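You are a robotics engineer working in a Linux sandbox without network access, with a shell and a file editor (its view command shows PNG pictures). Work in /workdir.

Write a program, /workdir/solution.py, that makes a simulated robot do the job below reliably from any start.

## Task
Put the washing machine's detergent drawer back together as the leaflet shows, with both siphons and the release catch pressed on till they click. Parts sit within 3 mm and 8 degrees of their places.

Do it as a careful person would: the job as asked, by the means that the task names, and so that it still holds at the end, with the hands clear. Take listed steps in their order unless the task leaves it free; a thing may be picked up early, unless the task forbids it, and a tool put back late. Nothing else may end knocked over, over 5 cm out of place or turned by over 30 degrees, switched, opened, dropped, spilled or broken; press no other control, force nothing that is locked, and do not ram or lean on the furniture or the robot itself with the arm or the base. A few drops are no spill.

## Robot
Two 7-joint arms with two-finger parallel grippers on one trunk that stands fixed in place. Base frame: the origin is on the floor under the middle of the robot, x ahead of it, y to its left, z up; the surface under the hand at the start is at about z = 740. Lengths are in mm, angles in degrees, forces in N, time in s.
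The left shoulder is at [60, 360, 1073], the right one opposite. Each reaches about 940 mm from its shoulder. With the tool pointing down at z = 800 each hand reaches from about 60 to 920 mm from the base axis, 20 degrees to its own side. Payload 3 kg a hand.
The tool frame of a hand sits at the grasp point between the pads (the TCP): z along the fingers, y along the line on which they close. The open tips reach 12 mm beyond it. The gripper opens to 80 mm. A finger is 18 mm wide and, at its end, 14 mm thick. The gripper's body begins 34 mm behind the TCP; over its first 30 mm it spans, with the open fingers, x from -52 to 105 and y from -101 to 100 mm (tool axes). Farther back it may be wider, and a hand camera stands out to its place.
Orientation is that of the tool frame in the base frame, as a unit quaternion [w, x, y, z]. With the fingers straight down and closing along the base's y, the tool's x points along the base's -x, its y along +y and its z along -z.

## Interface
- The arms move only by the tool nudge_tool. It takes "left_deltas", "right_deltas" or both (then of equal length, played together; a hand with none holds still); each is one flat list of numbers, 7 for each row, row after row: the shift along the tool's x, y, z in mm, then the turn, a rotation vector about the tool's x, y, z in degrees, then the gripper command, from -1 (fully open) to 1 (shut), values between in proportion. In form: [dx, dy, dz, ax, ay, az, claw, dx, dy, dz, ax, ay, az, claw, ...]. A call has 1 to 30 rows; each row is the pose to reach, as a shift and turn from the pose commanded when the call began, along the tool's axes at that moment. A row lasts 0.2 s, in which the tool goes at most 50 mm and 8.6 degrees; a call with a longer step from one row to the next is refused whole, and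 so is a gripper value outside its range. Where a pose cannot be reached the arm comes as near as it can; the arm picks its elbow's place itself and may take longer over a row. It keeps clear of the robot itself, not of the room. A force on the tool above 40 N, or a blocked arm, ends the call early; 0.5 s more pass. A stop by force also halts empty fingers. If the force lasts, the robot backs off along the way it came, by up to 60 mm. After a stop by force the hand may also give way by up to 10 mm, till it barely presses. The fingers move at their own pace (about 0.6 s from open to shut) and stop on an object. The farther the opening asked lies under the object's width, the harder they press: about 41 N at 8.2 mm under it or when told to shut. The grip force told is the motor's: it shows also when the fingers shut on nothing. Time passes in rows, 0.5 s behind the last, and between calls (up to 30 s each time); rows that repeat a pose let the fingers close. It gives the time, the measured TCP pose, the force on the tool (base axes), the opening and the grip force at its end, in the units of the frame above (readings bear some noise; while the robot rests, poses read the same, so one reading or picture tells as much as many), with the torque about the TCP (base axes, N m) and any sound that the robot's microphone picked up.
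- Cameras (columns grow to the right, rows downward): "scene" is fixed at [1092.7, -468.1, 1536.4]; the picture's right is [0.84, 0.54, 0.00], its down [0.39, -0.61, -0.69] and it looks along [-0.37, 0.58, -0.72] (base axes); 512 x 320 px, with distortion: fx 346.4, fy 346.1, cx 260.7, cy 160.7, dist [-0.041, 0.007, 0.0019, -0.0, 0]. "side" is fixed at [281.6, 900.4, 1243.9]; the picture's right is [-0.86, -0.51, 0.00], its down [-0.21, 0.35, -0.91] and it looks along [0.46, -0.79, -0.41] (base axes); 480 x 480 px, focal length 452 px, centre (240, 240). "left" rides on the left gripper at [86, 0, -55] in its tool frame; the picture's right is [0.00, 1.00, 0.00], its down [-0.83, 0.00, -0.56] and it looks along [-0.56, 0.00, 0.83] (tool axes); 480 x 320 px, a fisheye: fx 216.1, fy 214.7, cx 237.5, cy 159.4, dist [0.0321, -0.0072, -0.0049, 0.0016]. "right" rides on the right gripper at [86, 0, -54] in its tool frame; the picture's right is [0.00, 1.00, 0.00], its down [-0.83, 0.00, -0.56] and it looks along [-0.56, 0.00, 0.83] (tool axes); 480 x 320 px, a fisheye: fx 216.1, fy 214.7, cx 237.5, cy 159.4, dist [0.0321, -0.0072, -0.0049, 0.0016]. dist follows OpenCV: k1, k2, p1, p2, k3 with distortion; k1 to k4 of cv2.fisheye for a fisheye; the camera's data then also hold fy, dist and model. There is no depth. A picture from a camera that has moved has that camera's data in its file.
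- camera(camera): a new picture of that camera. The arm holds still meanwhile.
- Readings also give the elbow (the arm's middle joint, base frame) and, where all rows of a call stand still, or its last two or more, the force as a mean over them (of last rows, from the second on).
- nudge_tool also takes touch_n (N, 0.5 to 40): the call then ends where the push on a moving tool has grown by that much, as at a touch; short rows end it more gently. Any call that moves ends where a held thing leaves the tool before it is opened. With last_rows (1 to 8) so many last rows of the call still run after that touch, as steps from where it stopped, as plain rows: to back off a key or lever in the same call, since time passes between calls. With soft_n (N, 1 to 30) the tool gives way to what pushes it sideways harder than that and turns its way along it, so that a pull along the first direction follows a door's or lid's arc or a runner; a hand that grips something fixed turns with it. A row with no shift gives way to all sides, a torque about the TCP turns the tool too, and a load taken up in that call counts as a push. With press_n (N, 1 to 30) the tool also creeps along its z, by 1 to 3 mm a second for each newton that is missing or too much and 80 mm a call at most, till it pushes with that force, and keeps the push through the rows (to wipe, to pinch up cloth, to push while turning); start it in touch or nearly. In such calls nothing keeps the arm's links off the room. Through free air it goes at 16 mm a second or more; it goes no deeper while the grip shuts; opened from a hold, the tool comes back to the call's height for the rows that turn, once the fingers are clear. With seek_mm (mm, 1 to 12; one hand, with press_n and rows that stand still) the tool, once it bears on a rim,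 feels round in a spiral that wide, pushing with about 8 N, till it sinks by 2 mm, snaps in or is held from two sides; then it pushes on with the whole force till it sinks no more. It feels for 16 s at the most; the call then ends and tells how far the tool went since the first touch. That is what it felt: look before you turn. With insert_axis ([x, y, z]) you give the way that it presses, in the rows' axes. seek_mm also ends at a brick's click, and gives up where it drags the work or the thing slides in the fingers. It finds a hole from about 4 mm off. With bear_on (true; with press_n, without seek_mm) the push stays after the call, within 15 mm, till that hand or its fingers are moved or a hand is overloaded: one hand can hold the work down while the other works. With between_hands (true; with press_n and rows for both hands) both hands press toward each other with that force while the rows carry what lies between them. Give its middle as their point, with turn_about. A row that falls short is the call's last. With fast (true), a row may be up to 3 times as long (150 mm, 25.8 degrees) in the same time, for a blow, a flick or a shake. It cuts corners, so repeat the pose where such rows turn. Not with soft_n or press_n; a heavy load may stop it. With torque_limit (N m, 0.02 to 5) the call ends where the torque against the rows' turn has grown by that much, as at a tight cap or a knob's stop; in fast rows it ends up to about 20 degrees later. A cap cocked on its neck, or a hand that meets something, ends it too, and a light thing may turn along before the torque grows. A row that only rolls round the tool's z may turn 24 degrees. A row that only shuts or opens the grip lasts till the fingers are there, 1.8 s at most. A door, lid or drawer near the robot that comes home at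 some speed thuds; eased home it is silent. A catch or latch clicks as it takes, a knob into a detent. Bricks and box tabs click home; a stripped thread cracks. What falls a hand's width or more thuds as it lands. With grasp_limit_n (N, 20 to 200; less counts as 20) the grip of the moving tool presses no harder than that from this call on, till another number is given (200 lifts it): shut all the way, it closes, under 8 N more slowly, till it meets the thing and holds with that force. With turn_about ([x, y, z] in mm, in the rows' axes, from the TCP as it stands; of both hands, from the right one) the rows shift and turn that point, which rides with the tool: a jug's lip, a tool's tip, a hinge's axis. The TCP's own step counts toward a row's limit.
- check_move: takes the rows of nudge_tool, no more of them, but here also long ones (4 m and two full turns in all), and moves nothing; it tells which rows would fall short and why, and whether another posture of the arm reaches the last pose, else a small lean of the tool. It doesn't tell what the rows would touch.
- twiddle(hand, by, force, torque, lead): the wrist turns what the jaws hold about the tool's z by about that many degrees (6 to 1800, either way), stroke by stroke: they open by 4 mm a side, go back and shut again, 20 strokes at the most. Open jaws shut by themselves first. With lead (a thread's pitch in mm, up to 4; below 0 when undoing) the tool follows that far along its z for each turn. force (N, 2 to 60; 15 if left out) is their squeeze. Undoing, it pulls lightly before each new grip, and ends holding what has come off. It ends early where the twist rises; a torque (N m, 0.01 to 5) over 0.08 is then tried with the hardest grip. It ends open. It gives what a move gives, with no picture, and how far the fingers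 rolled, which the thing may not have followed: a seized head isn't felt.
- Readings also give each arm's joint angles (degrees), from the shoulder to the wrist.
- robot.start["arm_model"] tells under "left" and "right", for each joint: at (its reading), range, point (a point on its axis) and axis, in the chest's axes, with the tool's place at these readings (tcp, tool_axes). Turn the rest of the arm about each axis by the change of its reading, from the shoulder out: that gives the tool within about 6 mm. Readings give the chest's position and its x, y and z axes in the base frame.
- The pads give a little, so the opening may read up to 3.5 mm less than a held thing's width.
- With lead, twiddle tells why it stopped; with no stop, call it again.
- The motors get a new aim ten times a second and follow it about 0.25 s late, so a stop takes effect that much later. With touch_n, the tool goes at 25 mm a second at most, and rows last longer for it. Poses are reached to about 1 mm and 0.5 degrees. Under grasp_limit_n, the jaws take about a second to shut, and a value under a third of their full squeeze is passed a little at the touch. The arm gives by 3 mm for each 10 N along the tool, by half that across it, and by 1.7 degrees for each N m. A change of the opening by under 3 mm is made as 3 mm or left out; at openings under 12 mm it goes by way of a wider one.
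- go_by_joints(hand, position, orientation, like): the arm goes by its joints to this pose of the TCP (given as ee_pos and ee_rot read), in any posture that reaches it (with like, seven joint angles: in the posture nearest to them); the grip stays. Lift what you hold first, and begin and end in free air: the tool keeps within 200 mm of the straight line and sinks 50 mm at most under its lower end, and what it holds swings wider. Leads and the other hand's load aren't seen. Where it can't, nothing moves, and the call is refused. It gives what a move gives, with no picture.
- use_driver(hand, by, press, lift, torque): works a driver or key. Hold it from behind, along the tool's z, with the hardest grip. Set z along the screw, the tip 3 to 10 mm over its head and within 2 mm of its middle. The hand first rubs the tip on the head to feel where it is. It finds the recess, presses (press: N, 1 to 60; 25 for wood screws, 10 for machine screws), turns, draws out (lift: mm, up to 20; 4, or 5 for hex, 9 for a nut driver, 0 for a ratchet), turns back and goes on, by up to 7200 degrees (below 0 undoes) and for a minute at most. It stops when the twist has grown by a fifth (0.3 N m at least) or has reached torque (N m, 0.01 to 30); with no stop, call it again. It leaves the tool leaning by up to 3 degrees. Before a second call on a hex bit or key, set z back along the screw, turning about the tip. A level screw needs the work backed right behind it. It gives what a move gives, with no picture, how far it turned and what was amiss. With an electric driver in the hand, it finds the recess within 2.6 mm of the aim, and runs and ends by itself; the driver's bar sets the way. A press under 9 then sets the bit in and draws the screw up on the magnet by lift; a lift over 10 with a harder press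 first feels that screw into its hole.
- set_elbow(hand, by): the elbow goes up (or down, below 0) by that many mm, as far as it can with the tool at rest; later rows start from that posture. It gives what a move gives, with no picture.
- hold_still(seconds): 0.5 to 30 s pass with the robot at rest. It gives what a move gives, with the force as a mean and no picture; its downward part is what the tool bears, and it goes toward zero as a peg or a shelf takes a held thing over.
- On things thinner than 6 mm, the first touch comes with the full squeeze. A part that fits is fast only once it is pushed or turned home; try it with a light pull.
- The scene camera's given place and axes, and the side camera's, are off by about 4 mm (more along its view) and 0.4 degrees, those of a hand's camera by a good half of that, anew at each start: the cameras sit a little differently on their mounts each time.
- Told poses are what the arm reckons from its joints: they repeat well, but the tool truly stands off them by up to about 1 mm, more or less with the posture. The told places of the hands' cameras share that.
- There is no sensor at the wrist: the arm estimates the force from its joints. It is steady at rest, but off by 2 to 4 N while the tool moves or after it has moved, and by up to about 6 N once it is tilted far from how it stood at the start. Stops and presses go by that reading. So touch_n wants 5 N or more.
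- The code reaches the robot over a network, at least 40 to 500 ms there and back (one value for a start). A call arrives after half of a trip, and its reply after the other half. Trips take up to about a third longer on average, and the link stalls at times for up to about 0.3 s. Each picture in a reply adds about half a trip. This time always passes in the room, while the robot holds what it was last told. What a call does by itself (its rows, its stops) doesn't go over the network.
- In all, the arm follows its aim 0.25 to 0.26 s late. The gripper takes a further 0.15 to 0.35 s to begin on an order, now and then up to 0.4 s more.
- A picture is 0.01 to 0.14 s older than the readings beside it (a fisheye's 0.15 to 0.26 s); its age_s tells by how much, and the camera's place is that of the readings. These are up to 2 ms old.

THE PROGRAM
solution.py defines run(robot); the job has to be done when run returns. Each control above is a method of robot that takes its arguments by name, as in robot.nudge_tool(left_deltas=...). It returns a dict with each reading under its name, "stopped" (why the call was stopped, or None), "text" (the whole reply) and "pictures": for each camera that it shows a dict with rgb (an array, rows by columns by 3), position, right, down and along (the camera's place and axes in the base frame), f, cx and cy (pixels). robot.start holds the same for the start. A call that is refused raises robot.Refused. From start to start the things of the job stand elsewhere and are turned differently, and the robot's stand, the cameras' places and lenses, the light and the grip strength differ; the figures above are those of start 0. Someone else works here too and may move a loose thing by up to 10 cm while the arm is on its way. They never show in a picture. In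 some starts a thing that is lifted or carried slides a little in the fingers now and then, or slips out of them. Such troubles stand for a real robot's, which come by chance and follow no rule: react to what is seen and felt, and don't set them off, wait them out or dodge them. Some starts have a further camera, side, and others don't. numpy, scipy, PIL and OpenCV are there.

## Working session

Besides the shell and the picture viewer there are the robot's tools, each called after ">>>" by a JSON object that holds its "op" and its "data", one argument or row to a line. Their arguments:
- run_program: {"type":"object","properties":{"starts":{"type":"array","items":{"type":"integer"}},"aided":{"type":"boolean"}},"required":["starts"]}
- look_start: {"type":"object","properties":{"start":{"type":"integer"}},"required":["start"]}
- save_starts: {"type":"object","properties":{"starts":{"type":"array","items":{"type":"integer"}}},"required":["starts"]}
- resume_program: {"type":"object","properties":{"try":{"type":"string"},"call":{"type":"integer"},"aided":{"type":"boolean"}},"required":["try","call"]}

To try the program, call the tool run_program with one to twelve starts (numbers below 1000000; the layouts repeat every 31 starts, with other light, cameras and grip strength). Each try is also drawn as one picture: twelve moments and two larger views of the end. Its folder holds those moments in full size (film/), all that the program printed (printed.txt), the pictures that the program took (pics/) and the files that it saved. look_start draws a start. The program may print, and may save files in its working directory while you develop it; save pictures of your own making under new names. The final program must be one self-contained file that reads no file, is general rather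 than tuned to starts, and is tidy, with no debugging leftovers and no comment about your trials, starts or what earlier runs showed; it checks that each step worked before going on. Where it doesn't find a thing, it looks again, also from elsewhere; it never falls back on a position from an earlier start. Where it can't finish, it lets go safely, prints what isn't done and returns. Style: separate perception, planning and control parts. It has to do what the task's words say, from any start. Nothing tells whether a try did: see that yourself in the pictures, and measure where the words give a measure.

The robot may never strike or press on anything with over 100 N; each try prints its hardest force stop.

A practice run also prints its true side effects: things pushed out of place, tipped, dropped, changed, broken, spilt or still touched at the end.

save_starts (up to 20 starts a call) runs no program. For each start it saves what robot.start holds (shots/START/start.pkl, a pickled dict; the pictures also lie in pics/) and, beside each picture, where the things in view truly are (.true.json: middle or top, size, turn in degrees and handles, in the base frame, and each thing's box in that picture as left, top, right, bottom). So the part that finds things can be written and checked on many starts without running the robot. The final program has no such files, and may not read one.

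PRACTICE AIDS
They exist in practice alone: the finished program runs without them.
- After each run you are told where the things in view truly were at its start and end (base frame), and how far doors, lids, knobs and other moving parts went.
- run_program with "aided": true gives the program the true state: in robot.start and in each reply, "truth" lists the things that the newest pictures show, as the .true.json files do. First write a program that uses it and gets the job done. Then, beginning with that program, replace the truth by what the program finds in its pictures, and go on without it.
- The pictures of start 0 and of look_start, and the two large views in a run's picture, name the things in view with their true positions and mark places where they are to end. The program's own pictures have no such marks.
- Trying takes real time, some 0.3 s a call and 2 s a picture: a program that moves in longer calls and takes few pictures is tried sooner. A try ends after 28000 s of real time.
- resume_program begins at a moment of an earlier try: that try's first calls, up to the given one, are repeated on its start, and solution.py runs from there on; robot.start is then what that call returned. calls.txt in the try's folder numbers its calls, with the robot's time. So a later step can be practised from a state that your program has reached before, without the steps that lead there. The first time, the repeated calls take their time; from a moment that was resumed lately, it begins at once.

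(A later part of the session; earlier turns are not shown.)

```bash
cd /workdir && cat src/00_geometry.py src/10_things.py
```

```text
"""Puts a washing machine's detergent drawer together, in the order of its leaflet.

Lengths are in mm, angles in degrees and forces in N; a pose is a 4 x 4 matrix.
The file has five parts: geometry, the things of the job, perception, planning and control.
"""
import itertools
from dataclasses import dataclass

import cv2
import numpy as np
from scipy.spatial.transform import Rotation

cv2.setNumThreads(1)

# ======================================================================================
# Geometry
# ======================================================================================

X, Y, Z = np.eye(3)


def unit(v):
    v = np.asarray(v, float)
    return v / (np.linalg.norm(v, axis=-1, keepdims=True) + 1e-12)


def frame(rotation=np.eye(3), position=(0, 0, 0)):
    pose = np.eye(4)
    pose[:3, :3], pose[:3, 3] = rotation, position
    return pose


def shift(*offset):
    return frame(position=np.ravel(offset))


def turn(axis, angle=1.0):
    return frame(cv2.Rodrigues(np.radians(angle) * np.asarray(axis, float))[0])


def twist(delta):
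    """The pose for a shift and a rotation vector."""
    return shift(delta[:3]) @ turn(delta[3:])


def untwist(pose):
    return np.r_[pose[:3, 3], Rotation.from_matrix(pose[:3, :3]).as_rotvec(degrees=True)]


def inverse(pose):
    return frame(pose[:3, :3].T, -pose[:3, :3].T @ pose[:3, 3])


def apply(pose, points):
    return np.asarray(points, float) @ pose[:3, :3].T + pose[:3, 3]


def apart(a, b):
    """The distance and the angle between two poses."""
    delta = untwist(inverse(a) @ b)
    return np.linalg.norm(delta[:3]), np.linalg.norm(delta[3:])


def between(a, b, share):
    return a @ twist(share * untwist(inverse(a) @ b))


def tipping(down):
    """The turn after which that direction points down."""
    return turn(unit(np.cross(down, -Z)) if abs(down[2]) < 0.999 else Y, np.degrees(np.arccos(-down[2])))


def raised(pose, height):
    return shift(0, 0, height) @ pose


def heading(vector):
    return np.degrees(np.arctan2(vector[1], vector[0]))


def wrap(angle):
    return (angle + 180) % 360 - 180


class Shape:
    """A rigid union of boxes (x0, x1, y0, y1, z0, z1, fillet) and upright cylinders
    (x, y, radius, z0, z1, bore at the bottom, bore at the top, fillet at the top)."""

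    def __init__(self, boxes=(), cylinders=(), marks=(), spacing=None):
        self.boxes = np.array([(*b, 0)[:7] for b in boxes], float).reshape(-1, 7)
        self.cylinders = np.array([(*c, 0, 0, 0)[:8] for c in cylinders], float).reshape(-1, 8)
        x, y, r, z0, z1 = self.cylinders.T[:5]
        self.low = np.vstack([self.boxes[:, 0:6:2], np.c_[x - r, y - r, z0]])
        self.high = np.vstack([self.boxes[:, 1:6:2], np.c_[x + r, y + r, z1]])
        self.middle = (self.low.min(0) + self.high.max(0)) / 2
        self.size = self.high.max(0) - self.low.min(0)
        self.radius = np.linalg.norm(self.size) / 2
        self.hulls = [np.array(list(itertools.product(*zip(b[0:6:2], b[1:6:2])))) for b in self.boxes]
        self.hulls += [np.vstack([(x, y, z) + r * circle(16) for z in (z0, z1)])
                       for x, y, r, z0, z1 in self.cylinders[:, :5]]
        self.corners = np.vstack(self.hulls)
        if spacing:
            self._sample_edges(spacing, marks)

    def _sample_edges(self, spacing, marks):
        """Points on the convex edges: centre of the fillet, tangent, both faces' normals, fillet, owner."""
        rows = []

        def add(points, tangent, first, second, fillet, owner):
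            points = np.atleast_2d(points)
            vectors = [np.broadcast_to(v, points.shape) for v in (tangent, first, second)]
            rows.append(np.c_[points, *vectors, np.tile([fillet, owner], (len(points), 1))])

        def spread(start, end):
            count = max(1, round((end - start) / spacing))
            return start + (end - start) * (np.arange(count)[:, None] + 0.5) / count

        axes = np.eye(3)
        for owner, box in enumerate(self.boxes):
            low, high = box[0:6:2] + box[6], box[1:6:2] - box[6]
            for i, s, t in itertools.product(range(3), (-1, 1), (-1, 1)):
                j, k = (i + 1) % 3, (i + 2) % 3
                foot = axes[j] * (high if s > 0 else low)[j] + axes[k] * (high if t > 0 else low)[k]
                add(foot + axes[i] * spread(low[i], high[i]), axes[i], s * axes[j], t * axes[k], box[6], owner)
        for owner, (x, y, r, z0, z1, below, above, fillet) in enumerate(self.cylinders, len(self.boxes)):
            rims = (r, z0, 1, -Z, 0), (r - fillet, z1 - fillet, 1, Z, fillet), (below, z0, 0, -Z, 0), (above, z1, 0, Z, 0)
            for radius, z, outer, face, rounding in rims:
                if radius:
                    out = circle(max(12, round(2 * np.pi * radius / spacing)))
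                    add((x, y, z) + radius * out, np.cross(Z, out), face, out if outer else face, rounding, owner)
            for sign in (-1, 1):
                add((x, y, 0) + Z * spread(z0, z1 - fillet), sign * Z, 0, 0, r, owner)
        edges = np.vstack(rows)
        first, second = edges[:, 6:9], edges[:, 9:12]
        corner = edges[:, :3] + edges[:, 12:13] * (first + second)
        covered = sum(self._contains(corner + k * (first - second), edges[:, 13]) for k in (-0.3, 0.3))
        rows = [edges[(covered == 0) | ~first.any(1)]]
        for start, end, normal in marks:
            way = np.subtract(end, start)
            add(start + unit(way) * spread(0, np.linalg.norm(way)), unit(way), normal, normal, 0, -1)
        self.edges = np.vstack(rows)

    def _contains(self, points, owners):
        inside = ((points[:, None] > self.low) & (points[:, None] < self.high)).all(2)
        radial = np.linalg.norm(points[:, None, :2] - self.cylinders[:, :2], axis=2)
        inside[:, len(self.boxes):] &= radial < self.cylinders[:, 2]
        return (inside & (owners[:, None] != np.arange(inside.shape[1]))).any(1)

    def hides(self, points, eye, margin, owners=None):
        """Which points the shape, grown by margin, hides from the eye."""
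        way = eye - points + 1e-9
        along = (((self.middle - points) * way).sum(1) / (way ** 2).sum(1)).clip(0, 1)
        near = np.linalg.norm(points + along[:, None] * way - self.middle, axis=1) < self.radius + 2 * abs(margin)
        points, way = points[near], way[near, None]
        a, b = (self.low - margin - points[:, None]) / way, (self.high + margin - points[:, None]) / way
        enter, leave = np.minimum(a, b).max(2), np.maximum(a, b).min(2)
        n = len(self.boxes)
        offset, flat = points[:, None, :2] - self.cylinders[:, :2], way[..., :2]
        speed = (flat ** 2).sum(2)
        nearest = -(offset * flat).sum(2) / speed
        half = nearest ** 2 - ((offset ** 2).sum(2) - (self.cylinders[:, 2] + margin) ** 2) / speed
        half = np.sqrt(np.maximum(half, 0))
        enter[:, n:], leave[:, n:] = np.maximum(enter[:, n:], nearest - half), np.minimum(leave[:, n:], nearest + half)
        hit = (enter < leave) & (leave > 0) & (leave < 1)
        if owners is not None:
            hit &= owners[near, None] != np.arange(hit.shape[1])
        near[near] = hit.any(1)
        return near

    def outline(self, eye):
        """The edge points seen from the eye, with their tangents, the directions across them
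        (outward at a contour), whether they lie on a contour, and their rows in self.edges."""
        core, tangent, first, second = np.split(self.edges[:, :12], 4, axis=1)
        sight = unit(eye - core)
        facing = np.c_[(first * sight).sum(1), (second * sight).sum(1)] > 0
        across = np.cross(tangent, sight)
        seen = (facing.any(1) | ~first.any(1)) & (np.linalg.norm(across, axis=1) > 0.3)
        across = unit(across) * np.where((across * (first + second)).sum(1, keepdims=True) < 0, -1, 1)
        contour = ~facing.all(1)
        points = core + self.edges[:, 12:13] * np.where(contour[:, None], across, unit(first + second))
        index = np.flatnonzero(seen)
        index = index[~self.hides(points[index], eye, -0.2, self.edges[index, 13])]
        return points[index], tangent[index], across[index], contour[index], index

    def blocks(self, poses):
        """The bounding boxes of the primitives at one or many poses."""
        return Blocks.at(poses, (self.low + self.high) / 2, (self.high - self.low) / 2)


@dataclass
class Blocks:
    """Oriented boxes: centres (..., n, 3), axes (..., n, 3, 3) and half sizes (n, 3)."""
    centres: np.ndarray
    axes: np.ndarray
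    halves: np.ndarray

    @staticmethod
    def at(poses, centres, halves):
        rotations = np.repeat(poses[..., None, :3, :3], len(halves), axis=-3)
        return Blocks(np.einsum("...nij,...nj->...ni", rotations, centres) + poses[..., None, :3, 3], rotations, halves)

    @staticmethod
    def join(many):
        return Blocks(np.concatenate([b.centres for b in many], -2), np.concatenate([b.axes for b in many], -3),
                      np.concatenate([b.halves for b in many]))

    def __getitem__(self, placings):
        return Blocks(self.centres[placings], self.axes[placings], self.halves)

    def lowest(self):
        return self.centres[..., 2] - (np.abs(self.axes[..., 2, :]) * self.halves).sum(-1)

    def gaps(self, fixed, most=40.0):
        """For each box of each of many placings, a lower bound of its distance to the fixed boxes."""
        offsets = fixed.centres - self.centres[:, :, None]
        reach = np.linalg.norm(self.halves, axis=1)[:, None] + np.linalg.norm(fixed.halves, axis=1) + most
        p, i, j = np.nonzero((offsets ** 2).sum(-1) < reach ** 2)
        a, b = self.axes[p, i].transpose(0, 2, 1), fixed.axes[j].transpose(0, 2, 1)
        crossed = np.cross(a[:, :, None], b[:, None]).reshape(-1, 9, 3)
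        directions = unit(np.concatenate([a, b, crossed], 1))
        gap = np.abs(directions @ offsets[p, i, j][:, :, None])[..., 0]
        for axes, halves in ((self.axes[p, i], self.halves[i]), (fixed.axes[j], fixed.halves[j])):
            gap -= (np.abs(directions @ axes) * halves[:, None]).sum(2)
        result = np.full(self.centres.shape[:2], float(most))
        np.minimum.at(result, (p, i), gap.max(1))
        return result


def as_blocks(solids):
    return Blocks.join([shape.blocks(pose) for shape, pose, *_ in solids])


def unhidden(points, eye, solids, margin):
    """Which points none of the solids (shape, pose, ...) hides from the eye."""
    seen = np.ones(len(points), bool)
    for shape, pose, *_ in solids:
        back = inverse(pose)
        seen[seen] = ~shape.hides(apply(back, points[seen]), apply(back, eye), margin)
    return seen


def circle(count):
    angles = np.arange(count) * 2 * np.pi / count
    return np.c_[np.cos(angles), np.sin(angles), np.zeros(count)]


def sphere(count):
    """Directions that are spread evenly."""
    heights, angles = (2 * np.arange(count) + 1) / count - 1, np.arange(count) * np.pi * (3 - np.sqrt(5))
    return np.c_[np.sqrt(1 - heights ** 2)[:, None] * np.c_[np.cos(angles), np.sin(angles)], heights]


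# ======================================================================================
# The things of the job
# ======================================================================================

HANDS = ("left", "right")
WIDEST = 80.0
TABLE = 740.0
DOWN = turn(Y, 180)
HALF_TURN = turn(Z, 180)


def opposite(hand):
    return HANDS[1 - HANDS.index(hand)]


def mirrored(x0, x1, y0, y1, *rest):
    """A box and its mirror image across y = 0."""
    return [(x0, x1, y0, y1, *rest), (x0, x1, -y1, -y0, *rest)]


def guide(x, y):
    """The four ribs that guide a plate across the channel with its middle at y."""
    return [(x + dx - 1.9, x + dx + 1.9, y + dy - 2.5, y + dy + 2.5, 3, 38.5) for dx in (-4.7, 4.7) for dy in (-20.5, 20.5)]


SHELL = Shape(
    [(-120, 120, -75, 75, 0, 3), (-120, -117, -75, 75, 3, 40), *mirrored(-117, 120, 72, 75, 3, 40),
     *mirrored(-117, 120, 23, 26, 3, 40), (-30, -27, -23, 23, 3, 40), (60, 63, -23, 23, 3, 40),
     (-46, -43, 26, 72, 3, 40), (117, 120, -72, 72, 3, 10), *guide(0, -49), *guide(85, 49),
     (85, 103, -4, 4, 3, 40), (-126, -120, -30, 30, 0, 40), (-132, -126, -38, 38, 0, 40)],
    [(-73.5, 0, 5, 3, 28), (16.5, 0, 5, 3, 28), (-73.5, 0, 15, 3, 4), (16.5, 0, 15, 3, 4)], spacing=4)
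SIPHON = Shape(cylinders=[(0, 0, 9.5, 0, 29, 5.5, 0, 2)], spacing=1.5)
COVER = Shape([(-88.5, 88.5, -26, 26, 7, 9), *mirrored(-86, -2.7, 20, 22, 0, 7), *mirrored(2.7, 86, 20, 22, 0, 7)],
              [(x, 0, 15.5, 9, 20, 0, 11.5) for x in (-45, 45)], spacing=3)
CATCH = Shape([(-19, 19, -13, 13, 14, 22, 2), (-13, 13, -8, 8, 0, 14)], spacing=1.5)
PLATE = Shape([(-2, 2, -22.5, 22.5, 0, 43), (-6, 6, -16, 16, 43, 57, 1.5)], spacing=2)
BASKET = Shape([(-34.5, 34.5, -22, 22, 0, 2), *mirrored(-34.5, 34.5, 19.5, 22, 2, 34),
                (-34.5, -32, -19.5, 19.5, 2, 34), (32, 34.5, -19.5, 19.5, 2, 34), (-1.5, 1.5, -19.5, 19.5, 2, 39),
                (-6, 6, -16, 16, 39, 55, 1.5)], spacing=2)
PANEL = Shape([(-16, 0, -85, 85, 0, 66, 3), (0, 13, -45, 45, 40, 44), *mirrored(0, 13, 39, 45, 0, 40),
               *mirrored(8, 13, 32, 39, 0, 40)],
              marks=[((-16.5, -35, z), (-16.5, 35, z), -X) for z in (10, 31)], spacing=3)
BLOCK = Shape([(-60, 60, -30, 30, 0, 6), *[(x - 4, x + 4, -30, 30, 6, 20) for x in (-42, -28, 28, 42)]], spacing=3)
SLOT_FLOOR = 6.0
SLOTS = [shift(x, 0, SLOT_FLOOR) for x in (-35, 35)]
DRAWER = Shape([(-150, 120, -85, 85, 0, 66)])
WALL = Shape([(-500, 1500, -50, 50, 0, 2000)])
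DISC = Shape(cylinders=[(0, 0, 15, 0, 0.3)])
LEAFLET_FOOT = Shape([(0, 280, -212, 212, 0, 1)])
LEAFLET_FACE = Shape([(-0.5, 0.5, -210, 210, 0, 297)], spacing=6)
LEAFLET_BOARD = Shape([(-3, 30, -215, 215, 0, 302)])
LEAFLET_LEAN = turn(Y, 30)

# The edges of a fully open finger and of the gripper's body that the hand's own camera shows, in the tool's frame.
FINGER_EDGES = np.array([((7.8, 49.7, -3.6), (7.8, 49.7, 9.4)), ((7.8, 54.9, -3.6), (7.8, 54.9, 9.4)),
                         ((7.8, 42, 10.1), (7.8, 54, 10.1)), ((7.8, 56.9, -6.15), (7.8, 66, -19.65)),
                         ((7.8, 49.25, -6.65), (7.8, 57.8, -19.65)), ((7.8, 67.2, -22.6), (7.8, 67.2, -30.6)),
                         ((5.8, 48.7, -5.05), (-9.2, 48.7, -5.05)), ((19.8, 1, -36), (19.8, 60, -36))])
OPEN_FINGERS = Shape([(0, 1, 0, 1, -100, -99)], spacing=1.5,
                     marks=[(*ends, unit(X - Z)) for side in (1, -1) for ends in FINGER_EDGES * (1, side, 1)])
FINGER_BOXES = 6
PLAY = 5.5


def gripper(opening, travel=0.0):
    """The hand in its tool frame, fingers first; each finger is thickened by the travel that it may make outward."""
    inner, outer = opening / 2, opening / 2 + travel
    return Shape([*mirrored(-9, 9, inner, outer + 14, -5, 12), *mirrored(-10, 10, inner + 8, outer + 20, -14, -5),
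                  *mirrored(-11, 11, inner + 11, outer + 26, -34, -14), (-21, 21, -103, 103, -100, -34),
                  (-52, -21, -17, 17, -84, -43), (73, 97, -15, 15, -80, -48), (97, 106, -15, 15, -83, -58),
                  (21, 73, -5, 5, -97, -65), (-68, 46, -78, 46, -155, -100), (-48, 48, -48, 48, -250, -155)])


def hand_blocks(tools, widths):
    """The room that the hand takes at each tool pose while it closes on a thing of that width, or lets it go."""
    shape = gripper(2, PLAY - 1)
    centres = (shape.low + shape.high) / 2
    outward = Y * np.sign(centres[:, 1:2]) * (np.arange(len(centres)) < FINGER_BOXES)[:, None]
    return Blocks.at(tools, centres + outward * np.reshape(widths, (-1, 1, 1)) / 2, (shape.high - shape.low) / 2)


@dataclass
class Grasps:
    """Tool poses in a thing's frame, with the width between the pads and a cost for each."""
    tools: np.ndarray
    widths: np.ndarray
    costs: np.ndarray

    @staticmethod
    def around(shape, pinches):
        """All ways to lay the pads on the pinches (point, closing axis, width, cost) that keep the hand off the shape."""
        rows = []
        for point, axis, width, cost in pinches:
            forward = X if axis is Z else -Z
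            for sign, angle, depth in itertools.product((1, -1), range(0, 360, 10), (3.5, 6, 8.2, 9.6)):
                axes = np.column_stack([np.cross(sign * axis, forward), sign * axis, forward])
                tool = frame(axes, point) @ turn(Y, angle) @ shift(0, 0, -depth)
                rows.append((tool, width, cost + 0.04 * (depth - 3.5) ** 2))
        tools, widths, costs = map(np.array, zip(*rows))
        free = hand_blocks(tools, widths).gaps(shape.blocks(np.eye(4)), 2).min(1) > 0.6
        return Grasps(tools[free], widths[free], costs[free])


class Thing:
    """Something on the table.

    downs are the directions in its own frame that may point down while it rests, and it looks the same
    after a turn by 360 / fold about its z. A part also has pinches, a seat in the shell's frame,
    and the height over that seat at which it enters its guides. Not every part stands safely on its own.
    Where there is a reversal, it leads to a pose that looks much alike; facing is the evidence against that pose."""

    def __init__(self, name, shape, tint, downs=(-Z,), fold=1, pinches=(), seat=None, entry=0.0, clicks=False, stands=True,
                 reversal=None):
        self.name, self.shape, self.tint, self.fold = name, shape, tint, fold
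        self.entry, self.clicks, self.stands, self.reversal = entry, clicks, stands, reversal
        self.seat = seat and shift(seat)
        self.twins = [turn(Z, 360 * k / fold) for k in range(fold)]
        self.rests = [self._resting(unit(down)) for down in downs]
        self.grasps = Grasps.around(shape, pinches) if pinches else None
        self.pose, self.facing = None, 0.0

    def _resting(self, down):
        """Its pose on a level plane, with its middle over the origin."""
        pose = tipping(down)
        middle = apply(pose, self.shape.middle)
        return shift(-middle[0], -middle[1], -apply(pose, self.shape.corners)[:, 2].min()) @ pose

    @property
    def middle(self):
        return apply(self.pose, self.shape.middle)


def siphon(colour, x):
    pinches = [((0, 0, z), Y, 19, cost) for z, cost in ((5.5, 2), (14.5, 0.2), (19, 0), (23.5, 0.4))]
    pinches.append(((0, 0, 14.5), Z, 29, 3))
    return Thing(f"{colour} siphon", SIPHON, colour, (X, -Z, Z), 8, pinches, (x, 0, 4), 24, clicks=True,
                 reversal=shift(0, 0, 29) @ turn(Y, 180))


def plate(name, tint, seat):
    pinches = [((0, 0, 50), X, 12, 0), ((0, 0, 50), Y, 32, 2), ((-3.8, 0, 55), Y, 32, 2.5), ((0, 0, 28.5), Z, 57, 6)]
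    pinches += [((-1.5, 0, z), Y, 45, 4) for z in (21, 36)]
    pinches += [((0, y, z), X, 4, 4) for y in (-17, 0, 17) for z in (6, 30)]
    return Thing(name, PLATE, tint, (-Z, (1, 0, -0.093)), 2, pinches, seat, 36.3, stands=False)


def catalogue():
    """The shell, the parts in the leaflet's order, the plates' block and the leaflet."""
    walls = [((x, y, 33), Y, 3, 1 + abs(x) / 60) for x in (-95, -58, 40) for y in (-24.5, 24.5)]
    walls += [((x, y, 33), Y, 3, 8) for x in (-22, 30) for y in (-73.5, 73.5)]
    shell = Thing("shell", SHELL, "pale", pinches=[((-28.5, 0, 33), X, 3, 0), ((61.5, 0, 33), X, 3, 1.5), *walls])
    cups = [((45, 0, 16), axis, 31, 0) for axis in circle(8)[:4]]
    cover = Thing("cover", COVER, "sky", (-Z, Z), 2, [*cups, *(((x, 0, 8), Y, 52, 3 + x / 30) for x in (0, 40, 75))],
                  (-28.5, 0, 33.8), 6.2)
    catch = Thing("release catch", CATCH, "warm", (-Z, Z, (0, 1, -0.3), (1, 0, -0.35)), 2,
                  [((0, 0, 19.4), Y, 26, 0), ((0, 0, 20), X, 38, 1), ((0, 0, 16.5), Y, 26, 1), ((0, 0, 16.5), X, 38, 2),
                   ((0, 0, 4), Y, 16, 2), ((0, 0, 4), X, 26, 2), ((0, 0, 11), Z, 22, 3)], (94, 0, 28), 12, clicks=True)
    basket = Thing("basket", BASKET, "warm", (-Z, X, Y, (21, 0, 28.5)), 2,
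                   [((0, 0, 47), X, 12, 0), ((0, 0, 47), Y, 32, 1), ((0, 0, 22), Y, 44, 3), ((25, 0, 17), Y, 44, 4),
                    ((0, 0, 17), X, 69, 5), ((0, 0, 27.5), Z, 55, 5), ((33.25, 0, 28), X, 2.5, 4),
                    ((17, 20.75, 28), Y, 2.5, 4), ((17, -20.75, 28), Y, 2.5, 4)], (-81.5, 49, 3.7), 36.3)
    faces = [((-8, y, 55), X, 16, abs(y) / 20) for y in (-60, -30, 0, 30, 60)]
    ribs = [((10, y, z), Y, 13, 4) for y in (-38.5, 38.5) for z in (14, 28)]
    edges = [((-8, y, 33), Z, 66, 4 + abs(y) / 20) for y in (-60, 0, 60)]
    panel = Thing("front panel", PANEL, "pale", (-Z, -X, X), 1, [*faces, *ribs, *edges], (-133.7, 0, 1), 39)
    parts = [siphon("blue", -73.5), siphon("green", 16.5), cover, catch, plate("sieve", "pale", (85, 49, 3.7)),
             plate("gate", "purple", (0, -49, 3.7)), basket, panel]
    return shell, parts, Thing("block", BLOCK, "wood", fold=2), Thing("leaflet", LEAFLET_FOOT, "pale")
```

>>> {"op": "run_program", "data": {
  "starts": [98,99,100,101,102,103,104,105,106,107,108,109]
}}

```text
start 98: the program ran to its end; ended at 1335 s after 642 calls; force stops 0; side effects: none; picture: runs/019_start98/film.png
truly, at the start (base frame, mm): detergent drawer shell middle [613.0, 23.0, 760.0], turned -15.0 degrees; liquid gate middle [818.0, -261.0, 774.0], turned -82.0 degrees; fluff sieve middle [827.0, -331.0, 774.0], turned -82.0 degrees; tab basket middle [727.0, -178.0, 767.0], turned -59.0 degrees; siphon cover middle [710.0, 234.0, 750.0], turned 163.0 degrees; front panel middle [579.0, 390.0, 773.0], turned -20.0 degrees; blue siphon middle [828.0, 88.0, 749.0], turned 151.0 degrees; green siphon middle [871.0, -116.0, 749.0], turned -18.0 degrees; release catch middle [814.0, -181.0, 751.0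], turned -48.0 degrees; slotted block middle [823.0, -296.0, 750.0], turned -82.0 degrees
truly, at the end (base frame, mm): detergent drawer shell middle [536.0, 5.0, 760.0], turned -45.0 degrees; liquid gate middle [818.0, -261.0, 774.0], turned -82.0 degrees; fluff sieve middle [827.0, -331.0, 774.0], turned -82.0 degrees; tab basket middle [727.0, -178.0, 767.0], turned -59.0 degrees; siphon cover middle [521.0, 21.0, 784.0], turned 135.0 degrees; front panel middle [579.0, 390.0, 773.0], turned -20.0 degrees; blue siphon middle [489.0, 53.0, 759.0], turned -22.0 degrees; green siphon middle [552.0, -11.0, 759.0], turned -69.0 degrees; release catch middle [892.0, -208.0, 751.0], turned -46.0 degrees
Not fitted: release catch, sieve, gate, basket, front panel. The last setback: the fingers missed the release catch.

start 99: the program ran to its end; ended at 773 s after 449 calls; force stops 0; side effects: none; picture: runs/019_start99/film.png
truly, at the start (base frame, mm): detergent drawer shell middle [733.0, 9.0, 760.0], turned -89.0 degrees; liquid gate middle [851.0, -228.0, 774.0], turned -124.0 degrees; fluff sieve middle [812.0, -286.0, 774.0], turned -124.0 degrees; tab basket middle [726.0, -477.0, 767.0], turned -8.0 degrees; siphon cover middle [801.0, 248.0, 750.0], turned -175.0 degrees; front panel middle [553.0, 341.0, 773.0], turned 75.0 degrees; blue siphon middle [869.0, 65.0, 749.0], turned 155.0 degrees; green siphon middle [563.0, -59.0, 749.0], turned 119.0 degrees; release catch middle [672.0, -246.0, 751.0], turned -43.0 degrees; slotted block middle [832.0, -257.0, 750.0], turned -124.0 degrees
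truly, at the end (base frame, mm): detergent drawer shell middle [505.0, 102.0, 760.0], turned -179.0 degrees; liquid gate middle [499.0, 151.0, 772.0], turned -179.0 degrees; fluff sieve middle [415.0, 52.0, 772.0], turned 1.0 degrees; tab basket middle [581.0, 55.0, 771.0], turned 1.0 degrees; siphon cover middle [528.0, 103.0, 784.0], turned 1.0 degrees; front panel middle [636.0, 105.0, 774.0], turned -179.0 degrees; blue siphon middle [573.0, 103.0, 759.0], turned 24.0 degrees; green siphon middle [483.0, 102.0, 759.0], turned -20.0 degrees; release catch middle [406.0, 100.0, 779.0], turned 1.0 degrees
The drawer is put together.

start 100: the program ran to its end; ended at 1151 s after 614 calls; force stops 0; side effects: none; picture: runs/019_start100/film.png
truly, at the start (base frame, mm): detergent drawer shell middle [605.0, 23.0, 760.0], turned 145.0 degrees; liquid gate middle [781.0, -328.0, 774.0], turned -78.0 degrees; fluff sieve middle [795.0, -397.0, 774.0], turned -78.0 degrees; tab basket middle [593.0, -284.0, 767.0], turned -61.0 degrees; siphon cover middle [731.0, 408.0, 750.0], turned 110.0 degrees; front panel middle [539.0, 310.0, 773.0], turned 51.0 degrees; blue siphon middle [793.0, 125.0, 749.0], turned 166.0 degrees; green siphon middle [903.0, -418.0, 749.0], turned -124.0 degrees; release catch middle [867.0, -40.0, 751.0], turned 46.0 degrees; slotted block middle [788.0, -363.0, 750.0], turned -78.0 degrees
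truly, at the end (base frame, mm): detergent drawer shell middle [526.0, 60.0, 760.0], turned 175.0 degrees; liquid gate middle [524.0, 109.0, 772.0], turned -5.0 degrees; fluff sieve middle [431.0, 19.0, 772.0], turned 175.0 degrees; tab basket middle [597.0, 5.0, 771.0], turned -5.0 degrees; siphon cover middle [548.0, 59.0, 784.0], turned -5.0 degrees; front panel middle [656.0, 49.0, 774.0], turned 175.0 degrees; blue siphon middle [594.0, 55.0, 759.0], turned 18.0 degrees; green siphon middle [504.0, 62.0, 759.0], turned -119.0 degrees; release catch middle [427.0, 68.0, 779.0], turned 176.0 degrees
The drawer is put together.

start 101: the program ran to its end; ended at 891 s after 443 calls; force stops 0; side effects: none; picture: runs/019_start101/film.png
truly, at the start (base frame, mm): detergent drawer shell middle [720.0, -57.0, 760.0], turned -180.0 degrees; liquid gate middle [739.0, -277.0, 774.0], turned -96.0 degrees; fluff sieve middle [732.0, -347.0, 774.0], turned -96.0 degrees; tab basket middle [818.0, -475.0, 767.0], turned -170.0 degrees; siphon cover middle [817.0, 353.0, 750.0], turned -62.0 degrees; front panel middle [753.0, 143.0, 773.0], turned 159.0 degrees; blue siphon middle [627.0, 127.0, 749.0], turned -80.0 degrees; green siphon middle [850.0, 89.0, 749.0], turned 138.0 degrees; release catch middle [880.0, -285.0, 751.0], turned -75.0 degrees; slotted block middle [736.0, -312.0, 750.0], turned -96.0 degrees
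truly, at the end (base frame, mm): detergent drawer shell middle [540.0, -133.0, 760.0], turned -105.0 degrees; liquid gate middle [491.0, -126.0, 772.0], turned 75.0 degrees; fluff sieve middle [563.0, -233.0, 772.0], turned -105.0 degrees; tab basket middle [606.0, -73.0, 771.0], turned 75.0 degrees; siphon cover middle [545.0, -111.0, 784.0], turned -105.0 degrees; front panel middle [573.0, -7.0, 774.0], turned -105.0 degrees; blue siphon middle [557.0, -68.0, 759.0], turned 74.0 degrees; green siphon middle [534.0, -155.0, 759.0], turned 98.0 degrees; release catch middle [514.0, -230.0, 779.0], turned 75.0 degrees
The drawer is put together.

start 102: the program ran to its end; ended at 606 s after 419 calls; force stops 0; side effects: none; picture: runs/019_start102/film.png
truly, at the start (base frame, mm): detergent drawer shell middle [696.0, 2.0, 760.0], turned 171.0 degrees; liquid gate middle [823.0, -169.0, 774.0], turned -126.0 degrees; fluff sieve middle [781.0, -225.0, 774.0], turned -126.0 degrees; tab basket middle [692.0, -341.0, 767.0], turned -64.0 degrees; siphon cover middle [807.0, 326.0, 750.0], turned 65.0 degrees; front panel middle [811.0, 160.0, 773.0], turned 96.0 degrees; blue siphon middle [680.0, 240.0, 749.0], turned -43.0 degrees; green siphon middle [864.0, 11.0, 749.0], turned -53.0 degrees; release catch middle [642.0, -144.0, 751.0], turned 92.0 degrees; slotted block middle [802.0, -197.0, 750.0], turned -126.0 degrees
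truly, at the end (base frame, mm): detergent drawer shell middle [528.0, 23.0, 760.0], turned -159.0 degrees; liquid gate middle [505.0, 66.0, 773.0], turned -159.0 degrees; fluff sieve middle [461.0, -56.0, 773.0], turned -159.0 degrees; tab basket middle [616.0, 3.0, 771.0], turned 21.0 degrees; siphon cover middle [549.0, 31.0, 784.0], turned 21.0 degrees; front panel middle [650.0, 69.0, 774.0], turned -159.0 degrees; blue siphon middle [591.0, 47.0, 759.0], turned 22.0 degrees; green siphon middle [507.0, 15.0, 759.0], turned -90.0 degrees; release catch middle [435.0, -13.0, 779.0], turned 21.0 degrees
The drawer is put together.

start 103: the program ran to its end; ended at 726 s after 463 calls; force stops 0; side effects: none; picture: runs/019_start103/film.png
truly, at the start (base frame, mm): detergent drawer shell middle [676.0, -80.0, 760.0], turned -116.0 degrees; liquid gate middle [714.0, -276.0, 774.0], turned -98.0 degrees; fluff sieve middle [704.0, -345.0, 774.0], turned -98.0 degrees; tab basket middle [697.0, -511.0, 767.0], turned -120.0 degrees; siphon cover middle [800.0, 409.0, 750.0], turned 23.0 degrees; front panel middle [532.0, 224.0, 773.0], turned 147.0 degrees; blue siphon middle [765.0, 193.0, 749.0], turned -115.0 degrees; green siphon middle [729.0, -420.0, 749.0], turned -47.0 degrees; release catch middle [791.0, -337.0, 751.0], turned -106.0 degrees; slotted block middle [709.0, -310.0, 750.0], turned -98.0 degrees
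truly, at the end (base frame, mm): detergent drawer shell middle [564.0, -93.0, 760.0], turned -115.0 degrees; liquid gate middle [517.0, -77.0, 772.0], turned 65.0 degrees; fluff sieve middle [569.0, -196.0, 772.0], turned -114.0 degrees; tab basket middle [640.0, -46.0, 771.0], turned -115.0 degrees; siphon cover middle [574.0, -73.0, 784.0], turned 65.0 degrees; front panel middle [620.0, 25.0, 774.0], turned -115.0 degrees; blue siphon middle [593.0, -32.0, 759.0], turned 52.0 degrees; release catch middle [521.0, -183.0, 779.0], turned 64.0 degrees; slotted block middle [707.0, -308.0, 750.0], turned -93.0 degrees
The drawer is put together.

start 104: the program ran to its end; ended at 750 s after 473 calls; force stops 0; side effects: none; picture: runs/019_start104/film.png
truly, at the start (base frame, mm): detergent drawer shell middle [797.0, -75.0, 760.0], turned 171.0 degrees; liquid gate middle [767.0, -230.0, 774.0], turned -81.0 degrees; fluff sieve middle [778.0, -299.0, 774.0], turned -81.0 degrees; tab basket middle [595.0, -163.0, 767.0], turned -145.0 degrees; siphon cover middle [656.0, 179.0, 750.0], turned -64.0 degrees; front panel middle [833.0, 295.0, 773.0], turned -138.0 degrees; blue siphon middle [585.0, 301.0, 749.0], turned -144.0 degrees; green siphon middle [667.0, -397.0, 749.0], turned 14.0 degrees; release catch middle [775.0, -383.0, 751.0], turned 165.0 degrees; slotted block middle [772.0, -264.0, 750.0], turned -81.0 degrees
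truly, at the end (base frame, mm): detergent drawer shell middle [518.0, 30.0, 760.0], turned 96.0 degrees; liquid gate middle [566.0, 41.0, 772.0], turned -84.0 degrees; fluff sieve middle [460.0, 114.0, 772.0], turned 97.0 degrees; tab basket middle [478.0, -51.0, 771.0], turned 96.0 degrees; siphon cover middle [521.0, 8.0, 784.0], turned -84.0 degrees; front panel middle [533.0, -100.0, 774.0], turned 96.0 degrees; blue siphon middle [525.0, -38.0, 759.0], turned -16.0 degrees; green siphon middle [516.0, 52.0, 759.0], turned -84.0 degrees; release catch middle [507.0, 129.0, 779.0], turned -84.0 degrees
The drawer is put together.

start 105: the program ran to its end; ended at 752 s after 461 calls; force stops 0; side effects: none; picture: runs/019_start105/film.png
truly, at the start (base frame, mm): detergent drawer shell middle [598.0, 146.0, 760.0], turned -156.0 degrees; liquid gate middle [720.0, -103.0, 774.0], turned -60.0 degrees; fluff sieve middle [755.0, -163.0, 774.0], turned -60.0 degrees; tab basket middle [859.0, -167.0, 767.0], turned -66.0 degrees; siphon cover middle [710.0, 365.0, 750.0], turned -171.0 degrees; front panel middle [761.0, 541.0, 773.0], turned -2.0 degrees; blue siphon middle [597.0, 435.0, 749.0], turned 167.0 degrees; green siphon middle [811.0, 176.0, 749.0], turned -146.0 degrees; release catch middle [830.0, 60.0, 751.0], turned -30.0 degrees
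truly, at the end (base frame, mm): detergent drawer shell middle [527.0, 63.0, 760.0], turned -172.0 degrees; liquid gate middle [514.0, 111.0, 772.0], turned 8.0 degrees; fluff sieve middle [445.0, 1.0, 772.0], turned 8.0 degrees; tab basket middle [609.0, 25.0, 771.0], turned 9.0 degrees; siphon cover middle [549.0, 66.0, 784.0], turned -171.0 degrees; front panel middle [656.0, 82.0, 774.0], turned -172.0 degrees; blue siphon middle [594.0, 73.0, 759.0], turned 169.0 degrees; green siphon middle [505.0, 59.0, 759.0], turned -9.0 degrees; release catch middle [428.0, 48.0, 779.0], turned -172.0 degrees
The drawer is put together.

start 106: the program ran to its end; ended at 673 s after 419 calls; force stops 0; side effects: none; picture: runs/019_start106/film.png
truly, at the start (base frame, mm): detergent drawer shell middle [583.0, 23.0, 760.0], turned -149.0 degrees; liquid gate middle [833.0, -31.0, 774.0], turned -62.0 degrees; fluff sieve middle [866.0, -93.0, 774.0], turned -62.0 degrees; tab basket middle [692.0, -351.0, 767.0], turned -61.0 degrees; siphon cover middle [849.0, 422.0, 750.0], turned 118.0 degrees; front panel middle [580.0, 315.0, 773.0], turned -20.0 degrees; blue siphon middle [785.0, 136.0, 749.0], turned -9.0 degrees; green siphon middle [530.0, -147.0, 749.0], turned 38.0 degrees; release catch middle [699.0, -178.0, 751.0], turned -77.0 degrees; slotted block middle [849.0, -62.0, 750.0], turned -62.0 degrees
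truly, at the end (base frame, mm): detergent drawer shell middle [527.0, 42.0, 760.0], turned -164.0 degrees; liquid gate middle [508.0, 87.0, 772.0], turned 15.0 degrees; fluff sieve middle [452.0, -30.0, 772.0], turned 16.0 degrees; tab basket middle [612.0, 15.0, 771.0], turned 16.0 degrees; siphon cover middle [548.0, 48.0, 784.0], turned 15.0 degrees; front panel middle [652.0, 77.0, 774.0], turned -164.0 degrees; blue siphon middle [592.0, 60.0, 759.0], turned 16.0 degrees; green siphon middle [505.0, 36.0, 759.0], turned -6.0 degrees; release catch middle [431.0, 15.0, 779.0], turned -164.0 degrees
The drawer is put together.

start 107: the program ran to its end; ended at 980 s after 480 calls; force stops 0; side effects: none; picture: runs/019_start107/film.png
truly, at the start (base frame, mm): detergent drawer shell middle [661.0, 80.0, 760.0], turned -77.0 degrees; liquid gate middle [785.0, -185.0, 774.0], turned -85.0 degrees; fluff sieve middle [792.0, -255.0, 774.0], turned -85.0 degrees; tab basket middle [646.0, -399.0, 767.0], turned -135.0 degrees; siphon cover middle [719.0, 271.0, 750.0], turned 4.0 degrees; front panel middle [747.0, 498.0, 773.0], turned 123.0 degrees; blue siphon middle [851.0, 122.0, 749.0], turned -74.0 degrees; green siphon middle [596.0, -278.0, 749.0], turned 55.0 degrees; release catch middle [771.0, -354.0, 751.0], turned 96.0 degrees; slotted block middle [788.0, -220.0, 750.0], turned -85.0 degrees
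truly, at the end (base frame, mm): detergent drawer shell middle [554.0, -16.0, 760.0], turned -62.0 degrees; liquid gate middle [514.0, -44.0, 773.0], turned -62.0 degrees; fluff sieve middle [640.0, -72.0, 773.0], turned -62.0 degrees; tab basket middle [561.0, 74.0, 771.0], turned -62.0 degrees; siphon cover middle [544.0, 5.0, 784.0], turned -62.0 degrees; front panel middle [493.0, 99.0, 774.0], turned -62.0 degrees; blue siphon middle [522.0, 44.0, 759.0], turned 97.0 degrees; green siphon middle [565.0, -35.0, 759.0], turned 49.0 degrees; release catch middle [601.0, -104.0, 779.0], turned 118.0 degrees
The drawer is put together.

start 108: the program ran to its end; ended at 795 s after 435 calls; force stops 0; side effects: none; picture: runs/019_start108/film.png
truly, at the start (base frame, mm): detergent drawer shell middle [774.0, -16.0, 760.0], turned -89.0 degrees; liquid gate middle [782.0, -204.0, 774.0], turned -80.0 degrees; fluff sieve middle [794.0, -273.0, 774.0], turned -80.0 degrees; tab basket middle [817.0, -400.0, 767.0], turned -51.0 degrees; siphon cover middle [833.0, 308.0, 750.0], turned 85.0 degrees; front panel middle [676.0, 360.0, 773.0], turned 108.0 degrees; blue siphon middle [666.0, 233.0, 749.0], turned -20.0 degrees; green siphon middle [710.0, 149.0, 749.0], turned 85.0 degrees; release catch middle [588.0, -153.0, 751.0], turned 2.0 degrees; slotted block middle [788.0, -239.0, 750.0], turned -80.0 degrees
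truly, at the end (base frame, mm): detergent drawer shell middle [497.0, 46.0, 760.0], turned -74.0 degrees; liquid gate middle [451.0, 27.0, 772.0], turned -74.0 degrees; fluff sieve middle [569.0, -27.0, 772.0], turned -74.0 degrees; tab basket middle [522.0, 133.0, 771.0], turned -74.0 degrees; siphon cover middle [490.0, 68.0, 784.0], turned 107.0 degrees; front panel middle [460.0, 171.0, 774.0], turned -74.0 degrees; blue siphon middle [478.0, 111.0, 759.0], turned 82.0 degrees; green siphon middle [503.0, 25.0, 759.0], turned -73.0 degrees; release catch middle [525.0, -49.0, 779.0], turned 107.0 degrees
The drawer is put together.

start 109: the program ran to its end; ended at 656 s after 415 calls; force stops 0; side effects: none; picture: runs/019_start109/film.png
truly, at the start (base frame, mm): detergent drawer shell middle [548.0, 98.0, 760.0], turned 163.0 degrees; liquid gate middle [692.0, -112.0, 774.0], turned -67.0 degrees; fluff sieve middle [720.0, -177.0, 774.0], turned -67.0 degrees; tab basket middle [802.0, -119.0, 767.0], turned 79.0 degrees; siphon cover middle [795.0, 278.0, 750.0], turned 43.0 degrees; front panel middle [618.0, 517.0, 773.0], turned -78.0 degrees; blue siphon middle [647.0, 386.0, 749.0], turned -14.0 degrees; green siphon middle [550.0, -179.0, 749.0], turned 29.0 degrees; release catch middle [853.0, -14.0, 751.0], turned -92.0 degrees; slotted block middle [706.0, -145.0, 750.0], turned -67.0 degrees
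truly, at the end (base frame, mm): detergent drawer shell middle [548.0, 101.0, 760.0], turned 163.0 degrees; liquid gate middle [557.0, 150.0, 772.0], turned -17.0 degrees; fluff sieve middle [447.0, 81.0, 772.0], turned -17.0 degrees; tab basket middle [606.0, 32.0, 771.0], turned 163.0 degrees; siphon cover middle [570.0, 94.0, 784.0], turned -17.0 degrees; front panel middle [673.0, 63.0, 774.0], turned 163.0 degrees; blue siphon middle [613.0, 81.0, 759.0], turned -18.0 degrees; green siphon middle [527.0, 107.0, 759.0], turned -84.0 degrees; release catch middle [453.0, 131.0, 779.0], turned 163.0 degrees
The drawer is put together.
```

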